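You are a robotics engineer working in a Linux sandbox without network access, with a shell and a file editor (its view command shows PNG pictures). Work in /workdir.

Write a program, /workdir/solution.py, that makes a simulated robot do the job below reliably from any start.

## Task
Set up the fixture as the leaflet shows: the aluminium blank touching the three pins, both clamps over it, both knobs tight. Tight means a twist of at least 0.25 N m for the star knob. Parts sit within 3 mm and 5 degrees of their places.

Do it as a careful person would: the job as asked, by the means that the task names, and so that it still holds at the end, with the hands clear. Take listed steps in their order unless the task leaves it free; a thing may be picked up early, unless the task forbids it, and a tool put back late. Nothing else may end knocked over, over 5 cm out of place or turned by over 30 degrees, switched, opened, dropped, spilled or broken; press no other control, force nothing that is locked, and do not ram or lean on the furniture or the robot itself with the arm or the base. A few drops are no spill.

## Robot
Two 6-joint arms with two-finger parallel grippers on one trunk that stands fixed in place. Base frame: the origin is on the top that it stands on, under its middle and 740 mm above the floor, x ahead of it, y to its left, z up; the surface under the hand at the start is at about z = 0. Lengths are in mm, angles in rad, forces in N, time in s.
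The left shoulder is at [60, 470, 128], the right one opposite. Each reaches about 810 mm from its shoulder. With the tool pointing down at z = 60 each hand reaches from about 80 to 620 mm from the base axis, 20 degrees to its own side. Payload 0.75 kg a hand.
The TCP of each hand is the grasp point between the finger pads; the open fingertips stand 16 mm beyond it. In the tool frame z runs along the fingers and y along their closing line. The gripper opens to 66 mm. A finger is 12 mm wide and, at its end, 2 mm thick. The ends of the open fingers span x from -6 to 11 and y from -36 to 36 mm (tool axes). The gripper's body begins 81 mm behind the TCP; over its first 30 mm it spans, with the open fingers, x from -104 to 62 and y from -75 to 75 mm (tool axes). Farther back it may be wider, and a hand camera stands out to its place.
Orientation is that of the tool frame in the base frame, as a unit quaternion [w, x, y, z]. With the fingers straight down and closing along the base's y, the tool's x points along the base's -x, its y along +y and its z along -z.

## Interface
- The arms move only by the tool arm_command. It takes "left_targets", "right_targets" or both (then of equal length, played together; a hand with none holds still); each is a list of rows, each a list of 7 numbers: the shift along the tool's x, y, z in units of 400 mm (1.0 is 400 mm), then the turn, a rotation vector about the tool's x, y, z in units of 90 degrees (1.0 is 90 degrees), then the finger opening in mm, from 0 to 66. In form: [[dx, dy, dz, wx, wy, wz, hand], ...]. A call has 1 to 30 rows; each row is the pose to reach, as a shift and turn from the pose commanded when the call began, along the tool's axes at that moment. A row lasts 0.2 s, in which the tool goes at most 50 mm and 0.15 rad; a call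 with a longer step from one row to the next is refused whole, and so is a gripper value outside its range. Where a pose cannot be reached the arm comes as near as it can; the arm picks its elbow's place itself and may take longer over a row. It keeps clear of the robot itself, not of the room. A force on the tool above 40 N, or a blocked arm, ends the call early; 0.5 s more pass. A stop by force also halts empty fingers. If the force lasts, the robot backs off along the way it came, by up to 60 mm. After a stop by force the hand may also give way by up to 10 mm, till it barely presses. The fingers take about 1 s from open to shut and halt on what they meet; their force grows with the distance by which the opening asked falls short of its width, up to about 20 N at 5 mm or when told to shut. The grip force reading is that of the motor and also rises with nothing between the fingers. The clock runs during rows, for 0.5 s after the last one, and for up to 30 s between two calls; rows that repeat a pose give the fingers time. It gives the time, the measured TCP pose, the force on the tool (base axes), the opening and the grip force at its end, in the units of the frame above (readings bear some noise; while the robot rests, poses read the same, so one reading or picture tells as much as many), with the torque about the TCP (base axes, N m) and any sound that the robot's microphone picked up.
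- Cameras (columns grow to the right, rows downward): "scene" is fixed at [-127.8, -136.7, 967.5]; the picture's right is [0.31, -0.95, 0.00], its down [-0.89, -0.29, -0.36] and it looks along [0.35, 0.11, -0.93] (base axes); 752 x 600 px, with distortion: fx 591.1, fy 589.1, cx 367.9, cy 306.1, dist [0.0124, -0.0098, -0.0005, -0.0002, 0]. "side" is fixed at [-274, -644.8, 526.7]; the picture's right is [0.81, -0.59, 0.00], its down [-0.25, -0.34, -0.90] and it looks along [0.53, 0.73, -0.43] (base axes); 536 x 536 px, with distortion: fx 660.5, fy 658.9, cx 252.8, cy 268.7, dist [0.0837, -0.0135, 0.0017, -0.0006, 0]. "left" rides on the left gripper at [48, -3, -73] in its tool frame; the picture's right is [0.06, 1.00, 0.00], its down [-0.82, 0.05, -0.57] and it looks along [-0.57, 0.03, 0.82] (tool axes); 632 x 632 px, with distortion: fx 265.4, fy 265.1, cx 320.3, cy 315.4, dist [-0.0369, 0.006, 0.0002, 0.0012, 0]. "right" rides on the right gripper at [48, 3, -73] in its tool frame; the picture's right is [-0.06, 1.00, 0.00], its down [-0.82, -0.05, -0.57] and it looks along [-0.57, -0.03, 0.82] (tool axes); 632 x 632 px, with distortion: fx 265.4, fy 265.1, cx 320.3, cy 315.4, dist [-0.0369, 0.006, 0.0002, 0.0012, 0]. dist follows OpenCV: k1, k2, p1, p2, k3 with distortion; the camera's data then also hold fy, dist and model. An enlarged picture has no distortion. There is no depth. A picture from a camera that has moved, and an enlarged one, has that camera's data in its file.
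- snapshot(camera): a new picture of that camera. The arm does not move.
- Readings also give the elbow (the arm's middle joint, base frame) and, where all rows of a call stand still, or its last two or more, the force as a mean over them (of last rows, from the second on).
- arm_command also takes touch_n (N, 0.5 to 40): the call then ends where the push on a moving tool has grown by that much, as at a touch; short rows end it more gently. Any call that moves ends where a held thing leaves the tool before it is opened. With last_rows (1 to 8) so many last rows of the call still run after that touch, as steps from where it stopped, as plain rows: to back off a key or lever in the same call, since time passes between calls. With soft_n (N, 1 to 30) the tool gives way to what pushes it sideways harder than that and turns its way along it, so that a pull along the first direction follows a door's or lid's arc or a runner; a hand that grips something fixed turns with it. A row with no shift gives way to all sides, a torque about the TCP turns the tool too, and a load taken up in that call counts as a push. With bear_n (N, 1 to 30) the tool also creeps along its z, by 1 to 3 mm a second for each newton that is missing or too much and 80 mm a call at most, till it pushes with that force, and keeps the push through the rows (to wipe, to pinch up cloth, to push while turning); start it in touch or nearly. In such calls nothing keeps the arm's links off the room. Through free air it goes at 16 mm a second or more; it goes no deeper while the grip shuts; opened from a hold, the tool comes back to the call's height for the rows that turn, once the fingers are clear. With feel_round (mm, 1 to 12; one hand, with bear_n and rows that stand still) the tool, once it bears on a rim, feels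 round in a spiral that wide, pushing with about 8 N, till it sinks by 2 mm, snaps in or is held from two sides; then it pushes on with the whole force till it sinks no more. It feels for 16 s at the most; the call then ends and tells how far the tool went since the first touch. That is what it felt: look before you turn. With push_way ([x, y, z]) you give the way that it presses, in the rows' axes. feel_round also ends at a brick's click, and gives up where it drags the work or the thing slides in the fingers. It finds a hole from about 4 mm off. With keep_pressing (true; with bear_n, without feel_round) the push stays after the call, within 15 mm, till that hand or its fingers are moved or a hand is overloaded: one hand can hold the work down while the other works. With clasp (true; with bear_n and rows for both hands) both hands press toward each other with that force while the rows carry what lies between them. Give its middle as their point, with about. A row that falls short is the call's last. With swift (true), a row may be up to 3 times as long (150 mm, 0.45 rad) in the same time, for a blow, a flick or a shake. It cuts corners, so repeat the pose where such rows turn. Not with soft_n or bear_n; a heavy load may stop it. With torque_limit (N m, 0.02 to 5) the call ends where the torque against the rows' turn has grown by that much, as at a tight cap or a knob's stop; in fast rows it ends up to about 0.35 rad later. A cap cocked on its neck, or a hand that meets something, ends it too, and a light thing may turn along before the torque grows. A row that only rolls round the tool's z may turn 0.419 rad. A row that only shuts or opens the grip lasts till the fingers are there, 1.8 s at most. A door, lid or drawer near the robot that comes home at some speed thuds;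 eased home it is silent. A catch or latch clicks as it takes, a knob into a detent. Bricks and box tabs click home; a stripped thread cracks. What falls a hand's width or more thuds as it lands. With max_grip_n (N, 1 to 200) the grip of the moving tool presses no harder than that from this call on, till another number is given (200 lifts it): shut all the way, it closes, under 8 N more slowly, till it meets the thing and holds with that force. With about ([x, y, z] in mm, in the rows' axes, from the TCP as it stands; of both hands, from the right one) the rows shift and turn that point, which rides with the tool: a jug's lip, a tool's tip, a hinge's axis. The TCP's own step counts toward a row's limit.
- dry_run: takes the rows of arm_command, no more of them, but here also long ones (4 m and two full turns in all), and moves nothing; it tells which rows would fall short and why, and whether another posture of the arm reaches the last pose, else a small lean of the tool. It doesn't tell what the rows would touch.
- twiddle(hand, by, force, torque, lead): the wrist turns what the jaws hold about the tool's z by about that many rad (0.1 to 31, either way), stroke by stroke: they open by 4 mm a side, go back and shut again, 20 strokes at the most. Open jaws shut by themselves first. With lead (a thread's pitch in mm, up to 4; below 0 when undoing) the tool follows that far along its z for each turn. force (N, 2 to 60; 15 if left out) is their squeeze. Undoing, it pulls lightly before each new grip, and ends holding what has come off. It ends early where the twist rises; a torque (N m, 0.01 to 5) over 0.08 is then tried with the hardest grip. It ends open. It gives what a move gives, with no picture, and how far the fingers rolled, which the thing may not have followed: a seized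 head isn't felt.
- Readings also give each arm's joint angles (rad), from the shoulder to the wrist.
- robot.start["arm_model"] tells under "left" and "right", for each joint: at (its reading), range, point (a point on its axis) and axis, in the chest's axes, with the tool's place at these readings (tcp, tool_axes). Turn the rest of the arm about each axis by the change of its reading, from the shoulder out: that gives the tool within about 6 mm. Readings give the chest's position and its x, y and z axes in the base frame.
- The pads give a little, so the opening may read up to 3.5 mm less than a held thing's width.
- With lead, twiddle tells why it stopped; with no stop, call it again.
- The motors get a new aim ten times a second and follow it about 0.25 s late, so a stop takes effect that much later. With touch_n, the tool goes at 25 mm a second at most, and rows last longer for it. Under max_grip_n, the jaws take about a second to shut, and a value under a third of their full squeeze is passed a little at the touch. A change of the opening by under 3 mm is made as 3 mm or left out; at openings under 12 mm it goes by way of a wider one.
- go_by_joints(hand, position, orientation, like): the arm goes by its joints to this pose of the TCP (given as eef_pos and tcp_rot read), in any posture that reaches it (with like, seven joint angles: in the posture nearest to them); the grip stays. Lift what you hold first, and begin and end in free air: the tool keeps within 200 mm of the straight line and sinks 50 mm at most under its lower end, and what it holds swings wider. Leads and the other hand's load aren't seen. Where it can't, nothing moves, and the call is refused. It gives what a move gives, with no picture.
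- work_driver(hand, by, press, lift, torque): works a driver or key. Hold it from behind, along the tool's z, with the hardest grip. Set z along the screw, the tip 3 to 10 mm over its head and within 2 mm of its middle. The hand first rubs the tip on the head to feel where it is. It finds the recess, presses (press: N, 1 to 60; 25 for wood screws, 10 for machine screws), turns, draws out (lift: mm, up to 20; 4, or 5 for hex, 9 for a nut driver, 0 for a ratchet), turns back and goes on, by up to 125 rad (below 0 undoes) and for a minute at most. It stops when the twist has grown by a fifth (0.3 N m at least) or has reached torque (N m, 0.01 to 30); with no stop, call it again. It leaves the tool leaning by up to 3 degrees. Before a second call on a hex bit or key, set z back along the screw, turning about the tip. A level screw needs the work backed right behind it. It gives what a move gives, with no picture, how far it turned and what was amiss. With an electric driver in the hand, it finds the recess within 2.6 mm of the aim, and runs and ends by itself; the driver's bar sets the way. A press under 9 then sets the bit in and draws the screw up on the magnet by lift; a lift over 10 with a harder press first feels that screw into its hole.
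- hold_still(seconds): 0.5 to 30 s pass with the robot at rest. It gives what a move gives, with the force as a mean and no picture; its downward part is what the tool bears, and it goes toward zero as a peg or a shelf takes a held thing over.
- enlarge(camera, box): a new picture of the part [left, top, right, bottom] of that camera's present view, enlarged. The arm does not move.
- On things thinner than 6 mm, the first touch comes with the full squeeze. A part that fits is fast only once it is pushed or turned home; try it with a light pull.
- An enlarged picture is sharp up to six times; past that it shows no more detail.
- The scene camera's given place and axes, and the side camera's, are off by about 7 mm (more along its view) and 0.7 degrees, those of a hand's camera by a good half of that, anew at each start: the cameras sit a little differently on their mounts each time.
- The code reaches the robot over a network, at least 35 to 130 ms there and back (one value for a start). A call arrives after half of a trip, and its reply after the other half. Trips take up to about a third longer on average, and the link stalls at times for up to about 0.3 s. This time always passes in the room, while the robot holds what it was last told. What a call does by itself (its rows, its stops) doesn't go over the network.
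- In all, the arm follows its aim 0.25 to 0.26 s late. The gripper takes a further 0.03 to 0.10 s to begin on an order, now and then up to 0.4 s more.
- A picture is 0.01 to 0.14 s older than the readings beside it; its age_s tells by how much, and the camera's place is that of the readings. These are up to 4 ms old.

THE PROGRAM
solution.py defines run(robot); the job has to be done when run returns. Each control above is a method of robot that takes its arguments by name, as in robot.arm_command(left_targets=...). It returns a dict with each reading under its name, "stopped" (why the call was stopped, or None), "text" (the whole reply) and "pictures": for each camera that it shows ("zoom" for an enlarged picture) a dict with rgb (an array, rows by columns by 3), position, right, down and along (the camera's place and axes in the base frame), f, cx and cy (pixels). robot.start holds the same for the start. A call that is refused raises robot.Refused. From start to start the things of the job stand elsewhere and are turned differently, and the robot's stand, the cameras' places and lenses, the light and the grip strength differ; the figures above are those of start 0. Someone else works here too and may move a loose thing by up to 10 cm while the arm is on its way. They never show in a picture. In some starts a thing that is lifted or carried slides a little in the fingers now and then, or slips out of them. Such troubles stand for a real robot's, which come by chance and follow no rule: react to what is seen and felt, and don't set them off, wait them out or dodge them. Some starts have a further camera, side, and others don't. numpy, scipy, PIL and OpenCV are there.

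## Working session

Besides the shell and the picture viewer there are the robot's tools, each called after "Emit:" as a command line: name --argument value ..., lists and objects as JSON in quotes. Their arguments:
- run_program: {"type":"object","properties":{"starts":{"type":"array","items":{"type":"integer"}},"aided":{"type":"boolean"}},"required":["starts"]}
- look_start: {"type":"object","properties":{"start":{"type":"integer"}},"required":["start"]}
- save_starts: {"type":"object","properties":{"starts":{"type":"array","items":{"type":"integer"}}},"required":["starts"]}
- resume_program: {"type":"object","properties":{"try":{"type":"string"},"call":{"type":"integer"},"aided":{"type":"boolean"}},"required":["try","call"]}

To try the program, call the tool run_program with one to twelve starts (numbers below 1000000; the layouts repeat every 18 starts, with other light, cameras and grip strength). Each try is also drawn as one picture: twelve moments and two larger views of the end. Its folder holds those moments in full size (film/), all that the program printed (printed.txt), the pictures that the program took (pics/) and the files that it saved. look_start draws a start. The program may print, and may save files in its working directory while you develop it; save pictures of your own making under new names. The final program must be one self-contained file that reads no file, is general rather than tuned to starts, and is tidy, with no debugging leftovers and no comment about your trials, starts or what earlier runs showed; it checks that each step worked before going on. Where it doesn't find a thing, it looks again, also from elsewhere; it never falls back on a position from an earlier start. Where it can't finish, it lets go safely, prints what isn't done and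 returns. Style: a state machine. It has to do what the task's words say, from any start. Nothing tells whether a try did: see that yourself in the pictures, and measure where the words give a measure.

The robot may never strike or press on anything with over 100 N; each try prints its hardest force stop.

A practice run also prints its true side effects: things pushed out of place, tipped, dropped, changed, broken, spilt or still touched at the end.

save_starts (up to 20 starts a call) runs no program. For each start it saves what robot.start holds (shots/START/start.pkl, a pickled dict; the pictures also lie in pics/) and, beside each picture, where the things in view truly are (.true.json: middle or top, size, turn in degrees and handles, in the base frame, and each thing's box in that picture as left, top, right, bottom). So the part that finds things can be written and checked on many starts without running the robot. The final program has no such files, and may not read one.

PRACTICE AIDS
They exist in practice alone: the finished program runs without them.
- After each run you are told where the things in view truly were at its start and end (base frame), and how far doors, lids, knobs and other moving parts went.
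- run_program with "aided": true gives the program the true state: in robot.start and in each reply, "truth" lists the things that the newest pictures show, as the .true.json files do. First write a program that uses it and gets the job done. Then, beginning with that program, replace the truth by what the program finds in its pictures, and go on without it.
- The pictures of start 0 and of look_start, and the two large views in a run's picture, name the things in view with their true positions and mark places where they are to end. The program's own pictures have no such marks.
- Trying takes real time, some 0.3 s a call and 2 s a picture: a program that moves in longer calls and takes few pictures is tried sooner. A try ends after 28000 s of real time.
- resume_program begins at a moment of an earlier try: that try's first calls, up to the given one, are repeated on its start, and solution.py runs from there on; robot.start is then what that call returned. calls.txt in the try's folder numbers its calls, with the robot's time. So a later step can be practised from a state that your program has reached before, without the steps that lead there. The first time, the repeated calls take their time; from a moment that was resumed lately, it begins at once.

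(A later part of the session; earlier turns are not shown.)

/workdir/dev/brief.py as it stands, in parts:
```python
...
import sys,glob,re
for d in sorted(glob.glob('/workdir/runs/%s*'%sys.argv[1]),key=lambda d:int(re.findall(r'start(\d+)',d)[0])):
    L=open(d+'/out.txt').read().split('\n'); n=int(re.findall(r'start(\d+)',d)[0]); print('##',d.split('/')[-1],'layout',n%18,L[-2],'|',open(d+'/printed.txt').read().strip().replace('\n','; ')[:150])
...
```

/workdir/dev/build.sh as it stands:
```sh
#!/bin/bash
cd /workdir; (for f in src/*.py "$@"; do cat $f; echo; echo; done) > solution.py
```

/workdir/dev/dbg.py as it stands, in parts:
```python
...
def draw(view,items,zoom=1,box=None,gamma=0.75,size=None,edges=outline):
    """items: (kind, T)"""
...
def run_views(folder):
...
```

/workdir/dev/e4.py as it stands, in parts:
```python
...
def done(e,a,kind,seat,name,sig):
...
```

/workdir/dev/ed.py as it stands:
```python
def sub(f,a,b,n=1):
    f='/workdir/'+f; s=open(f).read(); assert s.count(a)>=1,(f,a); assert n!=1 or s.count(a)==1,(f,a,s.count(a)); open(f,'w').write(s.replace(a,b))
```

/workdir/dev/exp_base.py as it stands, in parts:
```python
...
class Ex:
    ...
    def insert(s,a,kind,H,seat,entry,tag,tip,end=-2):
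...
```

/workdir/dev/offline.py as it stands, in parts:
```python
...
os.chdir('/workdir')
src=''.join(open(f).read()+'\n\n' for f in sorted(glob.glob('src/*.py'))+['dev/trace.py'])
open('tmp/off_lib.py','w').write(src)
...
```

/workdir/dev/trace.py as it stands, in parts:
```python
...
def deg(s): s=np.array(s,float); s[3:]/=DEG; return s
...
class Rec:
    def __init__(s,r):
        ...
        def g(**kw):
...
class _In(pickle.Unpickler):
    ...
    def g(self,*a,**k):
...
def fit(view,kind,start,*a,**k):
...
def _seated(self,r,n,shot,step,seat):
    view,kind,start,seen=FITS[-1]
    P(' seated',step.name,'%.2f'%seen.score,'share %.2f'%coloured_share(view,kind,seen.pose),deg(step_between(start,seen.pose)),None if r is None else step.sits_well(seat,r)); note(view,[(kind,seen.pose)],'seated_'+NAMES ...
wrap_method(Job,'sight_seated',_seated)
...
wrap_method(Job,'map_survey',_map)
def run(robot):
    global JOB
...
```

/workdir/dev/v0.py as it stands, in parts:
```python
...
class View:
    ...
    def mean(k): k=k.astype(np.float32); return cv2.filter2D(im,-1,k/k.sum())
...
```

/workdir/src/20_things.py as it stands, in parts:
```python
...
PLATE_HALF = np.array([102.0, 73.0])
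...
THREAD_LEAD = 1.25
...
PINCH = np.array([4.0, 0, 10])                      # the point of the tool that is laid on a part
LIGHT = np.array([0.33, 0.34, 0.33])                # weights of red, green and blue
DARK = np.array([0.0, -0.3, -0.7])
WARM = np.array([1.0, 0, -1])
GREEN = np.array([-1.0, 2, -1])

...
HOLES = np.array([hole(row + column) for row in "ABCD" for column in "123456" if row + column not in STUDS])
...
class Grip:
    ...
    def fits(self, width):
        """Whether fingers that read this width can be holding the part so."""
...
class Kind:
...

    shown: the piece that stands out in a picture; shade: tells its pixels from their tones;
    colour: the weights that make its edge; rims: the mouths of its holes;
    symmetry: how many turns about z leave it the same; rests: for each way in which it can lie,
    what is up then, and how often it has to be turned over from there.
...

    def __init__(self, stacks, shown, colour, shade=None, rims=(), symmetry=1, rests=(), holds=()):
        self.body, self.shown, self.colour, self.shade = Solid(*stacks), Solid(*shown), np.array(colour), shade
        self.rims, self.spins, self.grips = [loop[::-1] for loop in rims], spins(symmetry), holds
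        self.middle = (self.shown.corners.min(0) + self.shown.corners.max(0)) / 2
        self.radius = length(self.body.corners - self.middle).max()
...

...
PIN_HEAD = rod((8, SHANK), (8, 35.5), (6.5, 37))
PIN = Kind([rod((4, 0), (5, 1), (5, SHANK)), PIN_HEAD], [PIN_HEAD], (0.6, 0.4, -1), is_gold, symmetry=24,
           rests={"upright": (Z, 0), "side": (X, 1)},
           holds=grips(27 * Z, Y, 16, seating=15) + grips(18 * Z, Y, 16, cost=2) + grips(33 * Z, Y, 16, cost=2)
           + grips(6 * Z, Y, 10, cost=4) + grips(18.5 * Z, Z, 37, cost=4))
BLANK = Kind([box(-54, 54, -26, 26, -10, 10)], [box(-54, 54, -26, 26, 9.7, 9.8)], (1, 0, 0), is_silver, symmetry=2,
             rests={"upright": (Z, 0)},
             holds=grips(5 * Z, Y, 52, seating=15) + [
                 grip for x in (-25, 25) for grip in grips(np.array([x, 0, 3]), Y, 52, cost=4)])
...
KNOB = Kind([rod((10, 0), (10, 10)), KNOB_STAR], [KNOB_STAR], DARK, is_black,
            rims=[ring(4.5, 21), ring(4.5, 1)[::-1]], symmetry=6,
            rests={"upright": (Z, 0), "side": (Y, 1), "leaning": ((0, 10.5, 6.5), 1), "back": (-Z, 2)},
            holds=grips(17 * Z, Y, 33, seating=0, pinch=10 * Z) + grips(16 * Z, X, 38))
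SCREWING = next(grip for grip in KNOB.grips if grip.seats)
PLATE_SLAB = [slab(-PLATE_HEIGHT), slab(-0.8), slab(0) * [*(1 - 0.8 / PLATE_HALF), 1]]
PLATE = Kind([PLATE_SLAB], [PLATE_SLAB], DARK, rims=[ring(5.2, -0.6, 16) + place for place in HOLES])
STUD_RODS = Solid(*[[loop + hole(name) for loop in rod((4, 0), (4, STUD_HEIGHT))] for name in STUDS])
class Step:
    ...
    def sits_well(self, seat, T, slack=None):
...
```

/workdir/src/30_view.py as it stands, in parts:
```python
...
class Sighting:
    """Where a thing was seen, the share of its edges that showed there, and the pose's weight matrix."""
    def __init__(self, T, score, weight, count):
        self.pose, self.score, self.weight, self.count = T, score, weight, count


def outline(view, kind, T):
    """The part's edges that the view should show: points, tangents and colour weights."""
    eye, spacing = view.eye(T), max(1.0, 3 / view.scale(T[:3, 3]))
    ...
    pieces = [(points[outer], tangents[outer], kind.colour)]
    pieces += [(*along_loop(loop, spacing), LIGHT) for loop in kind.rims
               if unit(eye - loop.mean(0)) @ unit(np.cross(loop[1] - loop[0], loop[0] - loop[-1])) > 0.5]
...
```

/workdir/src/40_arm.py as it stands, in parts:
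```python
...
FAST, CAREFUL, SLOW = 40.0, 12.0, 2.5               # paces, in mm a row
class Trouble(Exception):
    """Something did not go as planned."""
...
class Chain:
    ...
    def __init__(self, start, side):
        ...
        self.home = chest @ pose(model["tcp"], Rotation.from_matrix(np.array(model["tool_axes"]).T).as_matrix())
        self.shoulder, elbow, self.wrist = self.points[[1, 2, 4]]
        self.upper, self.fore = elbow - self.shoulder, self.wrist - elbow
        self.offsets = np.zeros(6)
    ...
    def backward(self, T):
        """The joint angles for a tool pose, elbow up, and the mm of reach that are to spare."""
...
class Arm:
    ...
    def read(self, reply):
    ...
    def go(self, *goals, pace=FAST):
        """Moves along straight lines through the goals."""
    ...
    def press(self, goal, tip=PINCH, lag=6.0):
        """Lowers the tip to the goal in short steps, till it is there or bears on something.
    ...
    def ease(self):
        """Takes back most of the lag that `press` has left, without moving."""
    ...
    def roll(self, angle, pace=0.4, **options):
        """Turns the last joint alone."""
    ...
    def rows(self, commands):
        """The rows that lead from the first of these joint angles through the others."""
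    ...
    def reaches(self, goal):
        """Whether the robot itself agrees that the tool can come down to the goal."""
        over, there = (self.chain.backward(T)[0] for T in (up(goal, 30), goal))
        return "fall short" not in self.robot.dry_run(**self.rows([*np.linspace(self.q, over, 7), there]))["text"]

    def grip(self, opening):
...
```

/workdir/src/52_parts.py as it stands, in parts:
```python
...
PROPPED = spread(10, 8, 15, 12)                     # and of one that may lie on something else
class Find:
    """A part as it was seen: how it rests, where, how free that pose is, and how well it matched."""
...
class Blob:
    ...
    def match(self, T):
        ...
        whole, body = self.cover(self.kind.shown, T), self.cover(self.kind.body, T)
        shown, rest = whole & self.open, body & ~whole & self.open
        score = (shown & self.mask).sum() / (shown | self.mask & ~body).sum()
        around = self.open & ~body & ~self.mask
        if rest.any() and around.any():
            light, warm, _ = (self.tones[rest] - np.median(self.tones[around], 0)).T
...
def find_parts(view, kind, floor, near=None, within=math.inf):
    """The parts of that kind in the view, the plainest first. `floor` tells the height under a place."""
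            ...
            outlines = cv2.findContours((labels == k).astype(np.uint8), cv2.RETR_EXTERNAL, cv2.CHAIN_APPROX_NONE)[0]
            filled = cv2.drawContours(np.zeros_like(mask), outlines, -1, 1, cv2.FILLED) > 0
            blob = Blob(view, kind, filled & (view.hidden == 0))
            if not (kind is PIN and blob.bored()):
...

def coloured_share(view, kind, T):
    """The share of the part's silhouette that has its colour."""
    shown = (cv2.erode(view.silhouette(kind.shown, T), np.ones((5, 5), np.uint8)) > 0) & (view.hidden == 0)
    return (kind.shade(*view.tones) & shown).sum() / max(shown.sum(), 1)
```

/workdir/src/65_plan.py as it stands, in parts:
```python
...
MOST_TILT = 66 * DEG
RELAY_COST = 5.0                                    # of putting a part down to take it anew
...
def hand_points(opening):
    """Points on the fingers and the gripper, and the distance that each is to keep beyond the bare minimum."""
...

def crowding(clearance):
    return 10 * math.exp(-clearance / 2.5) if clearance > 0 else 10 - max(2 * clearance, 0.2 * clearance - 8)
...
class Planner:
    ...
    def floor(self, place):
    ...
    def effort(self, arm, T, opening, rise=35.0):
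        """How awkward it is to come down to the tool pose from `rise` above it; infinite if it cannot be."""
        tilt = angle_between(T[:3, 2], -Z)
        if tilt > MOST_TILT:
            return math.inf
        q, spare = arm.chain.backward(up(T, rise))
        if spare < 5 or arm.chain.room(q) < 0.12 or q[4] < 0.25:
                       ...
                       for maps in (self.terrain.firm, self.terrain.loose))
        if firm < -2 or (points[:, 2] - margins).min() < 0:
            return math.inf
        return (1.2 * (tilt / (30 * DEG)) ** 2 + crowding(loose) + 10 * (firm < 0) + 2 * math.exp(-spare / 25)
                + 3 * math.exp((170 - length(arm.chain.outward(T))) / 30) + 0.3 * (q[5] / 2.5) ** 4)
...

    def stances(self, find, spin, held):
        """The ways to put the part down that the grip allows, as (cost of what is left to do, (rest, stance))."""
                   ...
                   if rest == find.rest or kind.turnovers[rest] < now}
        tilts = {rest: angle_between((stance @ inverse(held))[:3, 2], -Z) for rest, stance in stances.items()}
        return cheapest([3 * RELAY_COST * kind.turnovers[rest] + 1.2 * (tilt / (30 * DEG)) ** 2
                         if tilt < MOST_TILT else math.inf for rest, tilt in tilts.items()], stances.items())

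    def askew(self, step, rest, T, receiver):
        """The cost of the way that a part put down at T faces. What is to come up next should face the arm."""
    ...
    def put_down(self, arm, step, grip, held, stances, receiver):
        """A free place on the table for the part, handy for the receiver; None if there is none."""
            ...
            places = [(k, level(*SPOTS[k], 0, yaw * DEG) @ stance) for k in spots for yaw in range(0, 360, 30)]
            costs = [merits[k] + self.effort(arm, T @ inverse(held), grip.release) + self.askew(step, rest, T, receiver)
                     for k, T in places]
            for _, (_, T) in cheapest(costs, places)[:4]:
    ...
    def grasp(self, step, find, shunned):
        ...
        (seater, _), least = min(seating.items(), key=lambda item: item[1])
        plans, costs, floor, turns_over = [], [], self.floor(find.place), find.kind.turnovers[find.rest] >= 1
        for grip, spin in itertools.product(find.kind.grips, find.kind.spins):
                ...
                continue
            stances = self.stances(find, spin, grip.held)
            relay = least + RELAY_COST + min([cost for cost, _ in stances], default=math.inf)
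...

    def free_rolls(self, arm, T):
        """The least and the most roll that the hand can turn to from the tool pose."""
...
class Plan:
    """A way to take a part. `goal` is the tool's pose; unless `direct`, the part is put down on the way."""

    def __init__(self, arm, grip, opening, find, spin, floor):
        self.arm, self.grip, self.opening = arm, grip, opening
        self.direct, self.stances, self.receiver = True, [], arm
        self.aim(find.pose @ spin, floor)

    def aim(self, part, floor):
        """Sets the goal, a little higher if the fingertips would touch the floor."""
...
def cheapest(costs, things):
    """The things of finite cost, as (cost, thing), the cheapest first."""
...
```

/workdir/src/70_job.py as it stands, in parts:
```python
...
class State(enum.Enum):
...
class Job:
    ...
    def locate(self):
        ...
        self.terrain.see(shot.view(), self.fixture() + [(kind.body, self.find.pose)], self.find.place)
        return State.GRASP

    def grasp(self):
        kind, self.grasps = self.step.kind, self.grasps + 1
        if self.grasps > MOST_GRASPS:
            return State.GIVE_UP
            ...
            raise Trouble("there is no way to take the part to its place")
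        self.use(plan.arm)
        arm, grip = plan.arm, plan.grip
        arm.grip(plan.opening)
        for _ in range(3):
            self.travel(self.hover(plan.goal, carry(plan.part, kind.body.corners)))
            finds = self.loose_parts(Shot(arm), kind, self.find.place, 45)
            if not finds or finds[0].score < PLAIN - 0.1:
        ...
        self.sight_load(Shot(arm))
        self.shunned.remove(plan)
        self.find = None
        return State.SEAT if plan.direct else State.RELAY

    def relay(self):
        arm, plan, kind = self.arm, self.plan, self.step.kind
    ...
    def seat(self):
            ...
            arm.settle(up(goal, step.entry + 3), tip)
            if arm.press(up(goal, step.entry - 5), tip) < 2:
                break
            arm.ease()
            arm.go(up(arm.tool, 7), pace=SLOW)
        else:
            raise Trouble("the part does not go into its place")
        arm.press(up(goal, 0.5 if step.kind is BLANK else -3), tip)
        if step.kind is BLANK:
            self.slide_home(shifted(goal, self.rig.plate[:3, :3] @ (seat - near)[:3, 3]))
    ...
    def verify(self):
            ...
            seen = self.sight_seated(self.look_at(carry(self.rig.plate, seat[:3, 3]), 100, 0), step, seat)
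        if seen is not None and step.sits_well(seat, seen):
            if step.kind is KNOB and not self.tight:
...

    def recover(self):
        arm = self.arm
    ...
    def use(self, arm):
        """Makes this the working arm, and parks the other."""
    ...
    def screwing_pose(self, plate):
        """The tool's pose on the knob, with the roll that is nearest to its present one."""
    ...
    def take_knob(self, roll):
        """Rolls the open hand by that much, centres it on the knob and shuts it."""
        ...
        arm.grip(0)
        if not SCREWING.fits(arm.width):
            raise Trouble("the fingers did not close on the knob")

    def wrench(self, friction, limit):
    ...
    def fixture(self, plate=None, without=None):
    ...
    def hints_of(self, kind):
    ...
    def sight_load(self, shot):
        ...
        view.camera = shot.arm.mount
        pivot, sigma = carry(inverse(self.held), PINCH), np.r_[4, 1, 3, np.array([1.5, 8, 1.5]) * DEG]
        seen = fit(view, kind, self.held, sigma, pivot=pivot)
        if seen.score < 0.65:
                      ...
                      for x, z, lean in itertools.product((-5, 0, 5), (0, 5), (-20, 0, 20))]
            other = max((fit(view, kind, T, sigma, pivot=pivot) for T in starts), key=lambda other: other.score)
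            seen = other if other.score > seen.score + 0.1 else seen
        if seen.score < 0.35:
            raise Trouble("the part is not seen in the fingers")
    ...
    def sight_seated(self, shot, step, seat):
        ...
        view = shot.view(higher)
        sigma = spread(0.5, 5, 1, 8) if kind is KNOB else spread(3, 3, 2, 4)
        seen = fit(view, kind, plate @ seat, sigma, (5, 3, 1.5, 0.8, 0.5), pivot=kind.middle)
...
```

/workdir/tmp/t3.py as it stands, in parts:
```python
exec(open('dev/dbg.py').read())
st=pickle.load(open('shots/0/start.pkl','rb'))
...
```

View /workdir/tmp/g.png

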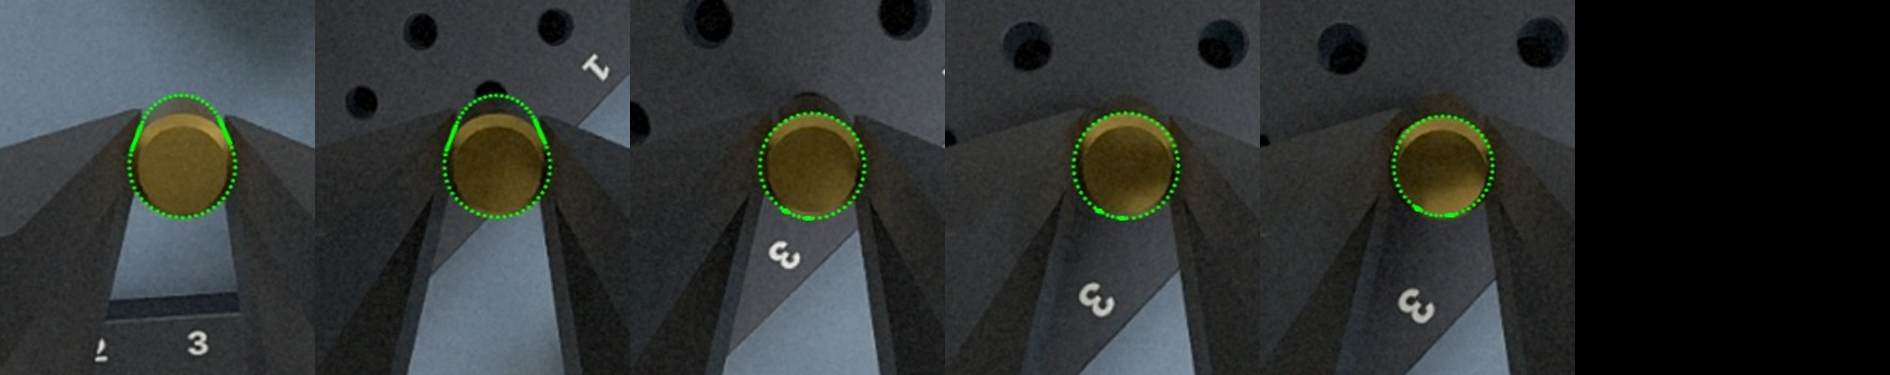

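```bash
cd /workdir && python3 - <<'EOF'
exec(open('/workdir/dev/ed.py').read())
f='src/40_arm.py'
sub(f,'''        self.shoulder, elbow, self.wrist = self.points[[1, 2, 4]]
''','''        if self.axes[5] @ self.home[:3, 2] < 0:     # on both arms, count the roll about the tool's z
            self.axes[5], self.zero[5], self.limits[5] = -self.axes[5], -self.zero[5], -self.limits[5, ::-1]
        self.shoulder, elbow, self.wrist = self.points[[1, 2, 4]]
''')
sub(f,'''        """Whether the robot itself agrees that the tool can come down to the goal."""
        over, there = (self.chain.backward(T)[0] for T in (up(goal, 30), goal))
        return "fall short" not in self.robot.dry_run(**self.rows([*np.linspace(self.q, over, 7), there]))["text"]
''','''        """Whether the robot itself agrees that the tool can come down to the goal, once the other arm is parked."""
        over, there = (self.chain.backward(T)[0] for T in (up(goal, 30), goal))
        text = self.robot.dry_run(**self.rows([*np.linspace(self.q, over, 7), there]))["text"]
        return "fall short" not in text or "the other arm" in text
''')

f='src/20_things.py'
sub(f,'''    colour: the weights that make its edge; rims: the mouths of its holes;
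''','''    colour: the weights that make its edge; rims: loops on it, with the weights that drop towards their middle;
''')
sub(f,'''        self.rims, self.spins, self.grips = [loop[::-1] for loop in rims], spins(symmetry), holds
''','''        self.rims, self.spins, self.grips = [(loop[::-1], drop) for loop, drop in rims], spins(symmetry), holds
''')
sub(f,'[PIN_HEAD], (0.6, 0.4, -1), is_gold, symmetry=24,\n','[PIN_HEAD], GOLD, is_gold,\n           rims=[(PIN_HEAD[1], -GOLD)], symmetry=24,')
sub(f,'symmetry=24,           rests','symmetry=24, rests')
sub(f,'WARM = np.array([1.0, 0, -1])\n','GOLD = np.array([0.6, 0.4, -1])\nWARM = np.array([1.0, 0, -1])\n')
sub(f,'rims=[ring(4.5, 21), ring(4.5, 1)[::-1]]','rims=[(ring(4.5, 21), LIGHT), (ring(4.5, 1)[::-1], LIGHT)]')
sub(f,'rims=[ring(5.2, -0.6, 16) + place for place in HOLES]','rims=[(ring(5.2, -0.6, 16) + place, LIGHT) for place in HOLES]')
sub('src/30_view.py','''    pieces += [(*along_loop(loop, spacing), LIGHT) for loop in kind.rims''','''    pieces += [(*along_loop(loop, spacing), drop) for loop, drop in kind.rims''')

f='src/52_parts.py'
sub(f,'''        shown, rest = whole & self.open, body & ~whole & self.open
        score = (shown & self.mask).sum() / (shown | self.mask & ~body).sum()
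''','''        shown, rest = whole & self.open, body & ~whole & self.open
        core = shown & (cv2.erode(whole.astype(np.uint8), disc(CELL)) > 0)
        score = (shown & self.mask).sum() / max((core | self.mask & (whole | ~body)).sum(), 1)
''')
sub(f,'''            filled = cv2.drawContours(np.zeros_like(mask), outlines, -1, 1, cv2.FILLED) > 0
''','''            outlines = [cv2.convexHull(outlines[0])] if kind is PIN else outlines
            filled = cv2.drawContours(np.zeros_like(mask), outlines, -1, 1, cv2.FILLED) > 0
''')
sub(f,'''def coloured_share(view, kind, T):
    """The share of the part's silhouette that has its colour."""''','''def coloured_share(view, kind, T, shade):
    """The share of the part's silhouette that has that shade; NaN if hardly any of it shows."""''')
sub(f,'''    return (kind.shade(*view.tones) & shown).sum() / max(shown.sum(), 1)
''','''    return shade(*view.tones)[shown].mean() if shown.sum() > 30 else math.nan
''')

f='src/65_plan.py'
sub(f,'''        tilts = {rest: angle_between((stance @ inverse(held))[:3, 2], -Z) for rest, stance in stances.items()}
        return cheapest([3 * RELAY_COST * kind.turnovers[rest] + 1.2 * (tilt / (30 * DEG)) ** 2
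                         if tilt < MOST_TILT else math.inf for rest, tilt in tilts.items()], stances.items())
''','''        return cheapest([3 * RELAY_COST * kind.turnovers[rest] + leaning(stance @ inverse(grip.held), grip.release)
                         for rest, stance in stances.items()], stances.items())
''')
sub(f,'def stances(self, find, spin, held):','def stances(self, find, spin, grip):')
sub(f,'''def crowding(''','''def leaning(T, opening):
    """The cost of the tool's lean; infinite if it is too much, or takes the hand down to the table."""
    points, margins = hand_points(opening)
    tilt = angle_between(T[:3, 2], -Z)
    if tilt > MOST_TILT or (points @ T[2, :3] + T[2, 3] - margins).min() < 0:
        return math.inf
    return 1.2 * (tilt / (30 * DEG)) ** 2


def crowding(''')
sub(f,'''        tilt = angle_between(T[:3, 2], -Z)
        if tilt > MOST_TILT:
            return math.inf
        q, spare''','''        lean = leaning(T, opening)
        if lean == math.inf:
            return math.inf
        q, spare''')
sub(f,'''        if firm < -2 or (points[:, 2] - margins).min() < 0:
            return math.inf
        return (1.2 * (tilt / (30 * DEG)) ** 2 + crowding''','''        if firm < -2:
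            return math.inf
        return (lean + crowding''')
a=open(f).read(); i=a.index('            stances = self.stances(find, spin, grip.held)'); j=a.index('    def free_rolls')
open(f,'w').write(a[:i]+'''            stances = self.stances(find, spin, grip)
            for arm, opening in itertools.product(self.arms, (grip.opening, grip.release)):
                plan = Plan(arm, grip, opening, find.pose @ spin, floor, stances, arm if turns_over else seater)
                cost = (self.effort(arm, plan.goal, opening) + grip.cost + 2 * (opening < grip.opening)
                        + 10 * slant ** 2 + 4 * sum(map(plan.like, shunned)))
                ways += [(plan, [])] + [(plan, [stance]) for stance in stances]
                costs += [cost + seating.get((arm, grip), math.inf)]
                costs += [cost + RELAY_COST + least + left for left, _ in stances]
        for _, (plan, stance) in cheapest(costs, ways)[:40]:
            arm, grip, plan.direct = plan.arm, plan.grip, not stance
            if arm.reaches(plan.goal) and (
                    plan.direct or self.put_down(arm, step, grip, grip.held, stance, plan.receiver) is not None):
                return plan
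        return None

'''+a[j:])
sub(f,'plans, costs, floor, turns_over = [], []','ways, costs, floor, turns_over = [], []')
sub(f,'''    def __init__(self, arm, grip, opening, find, spin, floor):
        self.arm, self.grip, self.opening = arm, grip, opening
        self.direct, self.stances, self.receiver = True, [], arm
        self.aim(find.pose @ spin, floor)
''','''    def __init__(self, arm, grip, opening, part, floor, stances, receiver):
        self.arm, self.grip, self.opening = arm, grip, opening
        self.direct, self.stances, self.receiver = True, stances, receiver
        self.aim(part, floor)
''')
sub(f,'''        return cheapest([3 * RELAY_COST * kind.turnovers[rest] + leaning(stance @ inverse(grip.held), grip.release)
                         for rest, stance in stances.items()], stances.items())
''','''        costs = [3 * RELAY_COST * kind.turnovers[rest] + leaning(up(stance @ inverse(grip.held), 3), grip.release)
                 for rest, stance in stances.items()]
        return cheapest(costs, stances.items())
''')
sub(f,'''merits[k] + self.effort(arm, T @ inverse(held), grip.release) + self.askew(step, rest, T, receiver)
                     for k, T in places]''','''merits[k] + self.effort(arm, up(T @ inverse(held), 3), grip.release)
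                     + self.askew(step, rest, T, receiver) for k, T in places]''')

f='src/70_job.py'
sub(f,'''        self.use(plan.arm)
        arm, grip = plan.arm, plan.grip
''','''        arm, grip = plan.arm, plan.grip
        self.use(arm)
''')
sub(f,'''        arm.grip(plan.opening)
        for _ in range(3):
''','''        arm.grip(plan.opening)
        self.shunned.append(plan)
        for _ in range(3):
''')
sub(f,'''                return State.GRASP
            if length(change[:2]) < 4:
                break
        self.shunned.append(plan)
''','''                self.shunned.remove(plan)
                return State.GRASP
            if length(change[:2]) < 4:
                break
''')
sub(f,'''            if arm.press(up(goal, step.entry - 5), tip) < 2:
                break
            arm.ease()
            arm.go(up(arm.tool, 7), pace=SLOW)
        else:
            raise Trouble("the part does not go into its place")
        arm.press(up(goal, 0.5 if step.kind is BLANK else -3), tip)
''','''            depth = -0.5 if step.kind is BLANK else 3
            if arm.press(up(goal, step.entry - 5), tip) < 2 and arm.press(up(goal, -depth), tip) < depth + 3:
                break
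            arm.ease()
            arm.go(up(arm.tool, (goal - arm.tool)[2, 3] + step.entry + 7), pace=SLOW)
        else:
            raise Trouble("the part does not go into its place")
''')
a=open(f).read(); i=a.index('        if seen is not None and step.sits_well(seat, seen):'); j=a.index('    def recover')
open(f,'w').write(a[:i]+'''        if seen is not None and step.kind is KNOB:
            self.left_at = level(*seat[:2, 3], np.clip(seen[2, 3], CLAMP_HEIGHT, THREAD_START), yaw_of(seen))
            if not self.tight:
                return State.TIGHTEN
            if seen[2, 3] > CLAMP_HEIGHT + 4.5:
                self.tight = False
                raise Trouble("the knob is stiff but not down")
        if seen is not None and (step.kind is KNOB or step.sits_well(seat, seen)):
            self.done[step] = seat
            self.terrain.build(self.fixture())
            return State.NEXT
        self.left_at, self.tight = None, False
        self.hints_of(step.kind).insert(0, carry(self.rig.plate, seat[:3, 3]))
        if seen is None:
            raise Trouble("the part is not in its place")
        self.find = Find(step.kind, "upright", self.rig.plate @ seen, PROPPED, 1.0)
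        return State.GRASP

    def tighten(self):
        arm, sixth = self.arm, math.pi / 3
        low, high = self.planner.free_rolls(arm, self.screwing_pose(self.rig.plate))
        if high - low < 1.5 * sixth:
            raise Trouble("there is no room to turn the knob")
        arm.grip(SCREWING.opening)
        friction, turned, stiff = 0.1, 0.0, False
        while not self.tight:
            if turned > 65:
                raise Trouble("the knob turns without getting tight")
            back = int(arm.q[5] > high - 0.9) if stiff else math.floor((arm.q[5] - low) / sixth)
            self.take_knob(-back * sixth)
            start = arm.q[5]
            if stiff:
                self.tight, stiff = self.wrench(friction, min(high, start + 0.9)), False
            else:
                try:
                    arm.roll(high - start, torque_limit=0.3)
                    friction = float(np.clip(arm.twist, 0.08, 0.2))
                except Stopped:
                    stiff = True
            angle = arm.q[5] - start
            drop = min(angle / (2 * math.pi) * THREAD_LEAD, self.left_at[2, 3] - CLAMP_HEIGHT)
            self.left_at, turned = self.left_at @ level(0, 0, -drop, -angle), turned + max(angle, 2)
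            arm.grip(SCREWING.opening)
        self.left_at[2, 3] = CLAMP_HEIGHT
        arm.go(up(arm.tool, 45), pace=CAREFUL)
        return State.VERIFY

'''+a[j:])
sub(f,'''        if not SCREWING.fits(arm.width):
            raise Trouble("the fingers did not close on the knob")
''','''        if not SCREWING.fits(arm.width):
            raise Trouble("the fingers did not close on the knob's flats")
''')
sub(f,'''        pivot, sigma = carry(inverse(self.held), PINCH), np.r_[4, 1, 3, np.array([1.5, 8, 1.5]) * DEG]
''','''        pivot, sigma = carry(inverse(self.held), PINCH), np.r_[3, 1, 3, np.array([1.5, 3, 1.5]) * DEG]
''')
sub(f,'''            other = max((fit(view, kind, T, sigma, pivot=pivot) for T in starts), key=lambda other: other.score)
            seen = other if other.score > seen.score + 0.1 else seen
''','''            other = max((fit(view, kind, T, sigma, pivot=pivot) for T in starts), key=Sighting.matched)
            seen = other if other.matched() > 1.25 * seen.matched() and other.score > 0.6 else seen
''')
sub('src/30_view.py','''        self.pose, self.score, self.weight, self.count = T, score, weight, count
''','''        self.pose, self.score, self.weight, self.count = T, score, weight, count

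    def matched(self):
        return self.score * self.count
''')
a=open(f).read(); i=a.index('        sigma = spread(0.5, 5, 1, 8) if'); j=a.index('def run(robot)')
open(f,'w').write(a[:i]+'''        if kind is KNOB:
            starts = [plate @ level(*seat[:2, 3], z, yaw_of(seat) + yaw * DEG)
                      for z in (CLAMP_HEIGHT, THREAD_START) for yaw in (0, 20, 40)]
            seen = max((fit(view, kind, T, spread(0.5, 3, 1, 8), pivot=kind.middle) for T in starts),
                       key=Sighting.matched)
            there = coloured_share(view, kind, seen.pose, is_red) < 0.15
        else:
            seen = fit(view, kind, plate @ seat, spread(3, 3, 1, 4), (5, 3, 1.5, 0.8, 0.5), pivot=kind.middle)
            there = coloured_share(view, kind, seen.pose, kind.shade) > 0.5 and seen.score > 0.3
        return inverse(plate) @ seen.pose if there else None


'''+a[j:])
f='dev/trace.py'
sub(f,'''    view,kind,start,seen=FITS[-1]
''','''    view,kind,start,seen=max(FITS[-6:],key=lambda f:f[3].matched()) if step.kind is KNOB else FITS[-1]
''')
sub(f,"coloured_share(view,kind,seen.pose),deg(step_between(start,seen.pose))","coloured_share(view,kind,seen.pose,is_red if kind is KNOB else kind.shade),deg(step_between(start,seen.pose)),'z %.1f'%(r[2,3] if r is not None else 0)")
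EOF
cat > tmp/t2.py <<'EOF'
exec(open('dev/dbg.py').read())
import collections
S=collections.defaultdict(list); ims=[]
for d in sorted(glob.glob('runs/%s*'%sys.argv[1])):
  last=[]
  for v,view,k in run_views(d):
    if v['near'] is None or sum(length(p-v['near'])<25 for p in last)>3: continue
    last.append(v['near']); fl=lambda p:16*(np.abs(carry(inverse(v['plate']),p)[:2])<PLATE_HALF).all()
    F=find_parts(view,k,fl,v['near'],v['within'])
    for f in F:
        S[v['kind']].append(round(float(f.score),2))
        if 0.4<f.score<0.8:
            im=draw(view,[(k,f.pose)],size=160); cv2.putText(im,'%s %d %s %.2f'%(d[10:],v['call'],f.rest[:4],f.score),(2,12),0,0.38,(0,255,255),1); ims.append(im)
for k in S: print(k,sorted(S[k]))
grid(ims[:60],'tmp/g.png',10)
EOF
python3 tmp/t2.py 018
```

```text
pin [0.66, 0.72, 0.77, 0.78, 0.81, 0.82, 0.82, 0.82, 0.83, 0.83, 0.83, 0.83, 0.84, 0.84, 0.84, 0.84, 0.85, 0.85, 0.85, 0.85, 0.86, 0.86, 0.86, 0.87, 0.87, 0.87, 0.88, 0.89, 0.89, 0.89, 0.9, 0.9, 0.9, 0.9, 0.91, 0.91, 0.91, 0.92, 0.92, 0.92, 0.93, 0.93, 0.94, 0.94, 0.94, 0.95, 0.95, 0.95, 0.95, 0.96, 0.96, 0.96, 0.97, 0.97, 0.97, 0.98, 0.98, 0.98, 0.99, 0.99, 0.99, 1.0, 1.0, 1.0, 1.0]
blank [0.64, 0.77, 0.84, 0.94, 0.97, 0.97, 0.98, 0.98, 0.98, 0.98, 0.98, 0.98, 0.98, 0.99, 0.99]
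clamp [0.3, 0.8, 0.9, 0.9, 0.9, 0.91, 0.91, 0.92, 0.92, 0.92, 0.92, 0.93, 0.93, 0.94, 0.94, 0.94, 0.94, 0.94, 0.95, 0.95, 0.95, 0.95, 0.95, 0.95, 0.96, 0.96, 0.96, 0.96, 0.96, 0.96, 0.96, 0.97, 0.97]
knob [0.15, 0.17, 0.18, 0.18, 0.19, 0.24, 0.3, 0.31, 0.32, 0.32, 0.44, 0.86, 0.88, 0.88, 0.88, 0.88, 0.89, 0.89, 0.89, 0.89, 0.89, 0.9, 0.91, 0.91, 0.92, 0.92, 0.92, 0.92, 0.93, 0.93, 0.93, 0.93, 0.95, 0.95, 0.95, 0.95, 0.96]
```

```bash
cd /workdir && dev/build.sh dev/trace.py; python3 -c "import solution" && wc -l src/*.py solution.py && python3 dev/layouts.py | head -60
```

```text
    13 src/00_head.py
   164 src/10_geometry.py
   186 src/20_things.py
   154 src/30_view.py
   229 src/40_arm.py
    71 src/50_plate.py
   116 src/52_parts.py
    72 src/55_rig.py
    74 src/60_terrain.py
   215 src/65_plan.py
   457 src/70_job.py
  1896 solution.py
  3647 total
0 PL(238,61,y-34) p(200,271) p(485,238) p(440,218) B(423,89,y-107) C(402,-211,y86) C(128,-132,y-67) K(453,-90) K(320,-271)
1 PL(238,50,y-90) p(121,142) p(383,184) p(254,272) B(358,336,y129) C(361,-160,y88) C(84,44,y134) K(414,-56) K(328,-104)
2 PL(370,-39,y104) p(172,156) p(132,25) p(118,244) B(341,185,y76) C(122,-92,y-177) C(87,-173,y68) K(221,-49) K(405,-383)
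3 PL(243,-62,y-174) p(297,112) p(192,145) p(309,54) B(397,159,y77) C(361,-275,y68) C(154,-223,y77,z12 t26) K(432,-95) K(441,-211)
4 PL(317,-2,y-19) p(148,183) p(150,-9) p(134,108) B(368,261,y-130) C(123,-86,y-162) C(185,-353,y164) K(302,-292) K(394,-162)
5 PL(223,-57,y-43) p(250,237) p(259,142) p(279,200) B(365,181,y-168) C(371,-401,y-2) C(149,-274,y-113,z11 t11) K(404,-187) K(357,-274)
6 PL(288,50,y-90) p(306,363) p(127,125) p(134,-57) B(468,321,y-8) C(415,10,y123) C(418,-195,y-3) K(334,198) K(423,-106)
7 PL(363,76,y170) p(190,315) p(433,224) p(421,274) B(338,290,y-63) C(135,129,y174) C(346,-176,y-89,z12 t90) K(323,-211) K(369,-267)
8 PL(270,-11,y175) p(206,341) p(151,254) p(471,-29) B(348,218,y-55) C(513,-264,y-54) C(399,-211,y-21) K(343,-374) K(125,-139)
9 PL(193,29,y12) p(146,157) p(202,347) p(344,-89) B(355,206,y93) C(391,-289,y4) C(268,-315,y-130) K(139,-224) K(307,-213)
10 PL(351,-47,y109) p(213,-75) p(183,20) p(329,205) B(404,213,y101) C(148,-237,y117) C(427,-238,y177) K(181,-327) K(147,-114)
11 PL(288,50,y-90) p(378,221) p(320,190) p(162,93) B(417,342,y-131) C(445,66,y-178) C(297,-346,y-146) K(382,-188) K(449,-13)
12 PL(269,-33,y89) p(123,-120) p(428,154) p(435,-185) B(351,246,y-103) C(249,-365,y-64) C(389,-363,y-169) K(177,-251) K(406,-98)
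13 PL(288,-50,y-90) p(164,212) p(422,203) p(403,137) B(318,149,y-93) C(141,-80,y-161) C(450,-60,y-167) K(420,-367) K(372,-284)
14 PL(207,-54,y79) p(185,179) p(76,-49) p(466,49) B(104,235,y92) C(330,-350,y170) C(416,-436,y-171) K(394,17) K(466,-281)
15 PL(288,50,y-90) p(433,195) p(144,231) p(206,378) B(348,296,y107) C(432,68,y141) C(315,-246,y-34) K(443,-31) K(167,-149)
16 PL(288,100,y-90) p(494,397) p(217,426) p(120,137) B(380,337,y-177) C(426,157,y-165) C(322,-100,y-47,z15 t18) K(402,5) K(130,-7)
17 PL(288,-50,y-90) p(162,184) p(116,-58) p(451,-89) B(367,172,y118) C(146,-130,y107) C(400,-295,y82) K(361,-200) K(58,-281)
{'clamp rest': ([275.0, -245.0, 14.0], [104.0, 88.0, 28.0]), 'pin rack': ([248.0, 160.0, 9.0], [136.0, 40.0, 18.0]), 'fixture leaflet': ([601.0, 42.0, 133.0], [420.0, 193.0, 265.0]), 'brass thumb nut': ([328.0, 380.0, 8.0], [24.0, 24.0, 15.0]), 'flanged bush': ([248.0, 380.0, 11.0], [33.0, 33.0, 21.0]), 'steel roller': ([268.0, 611.0, 20.0], [12.0, 12.0, 22.0])}
```

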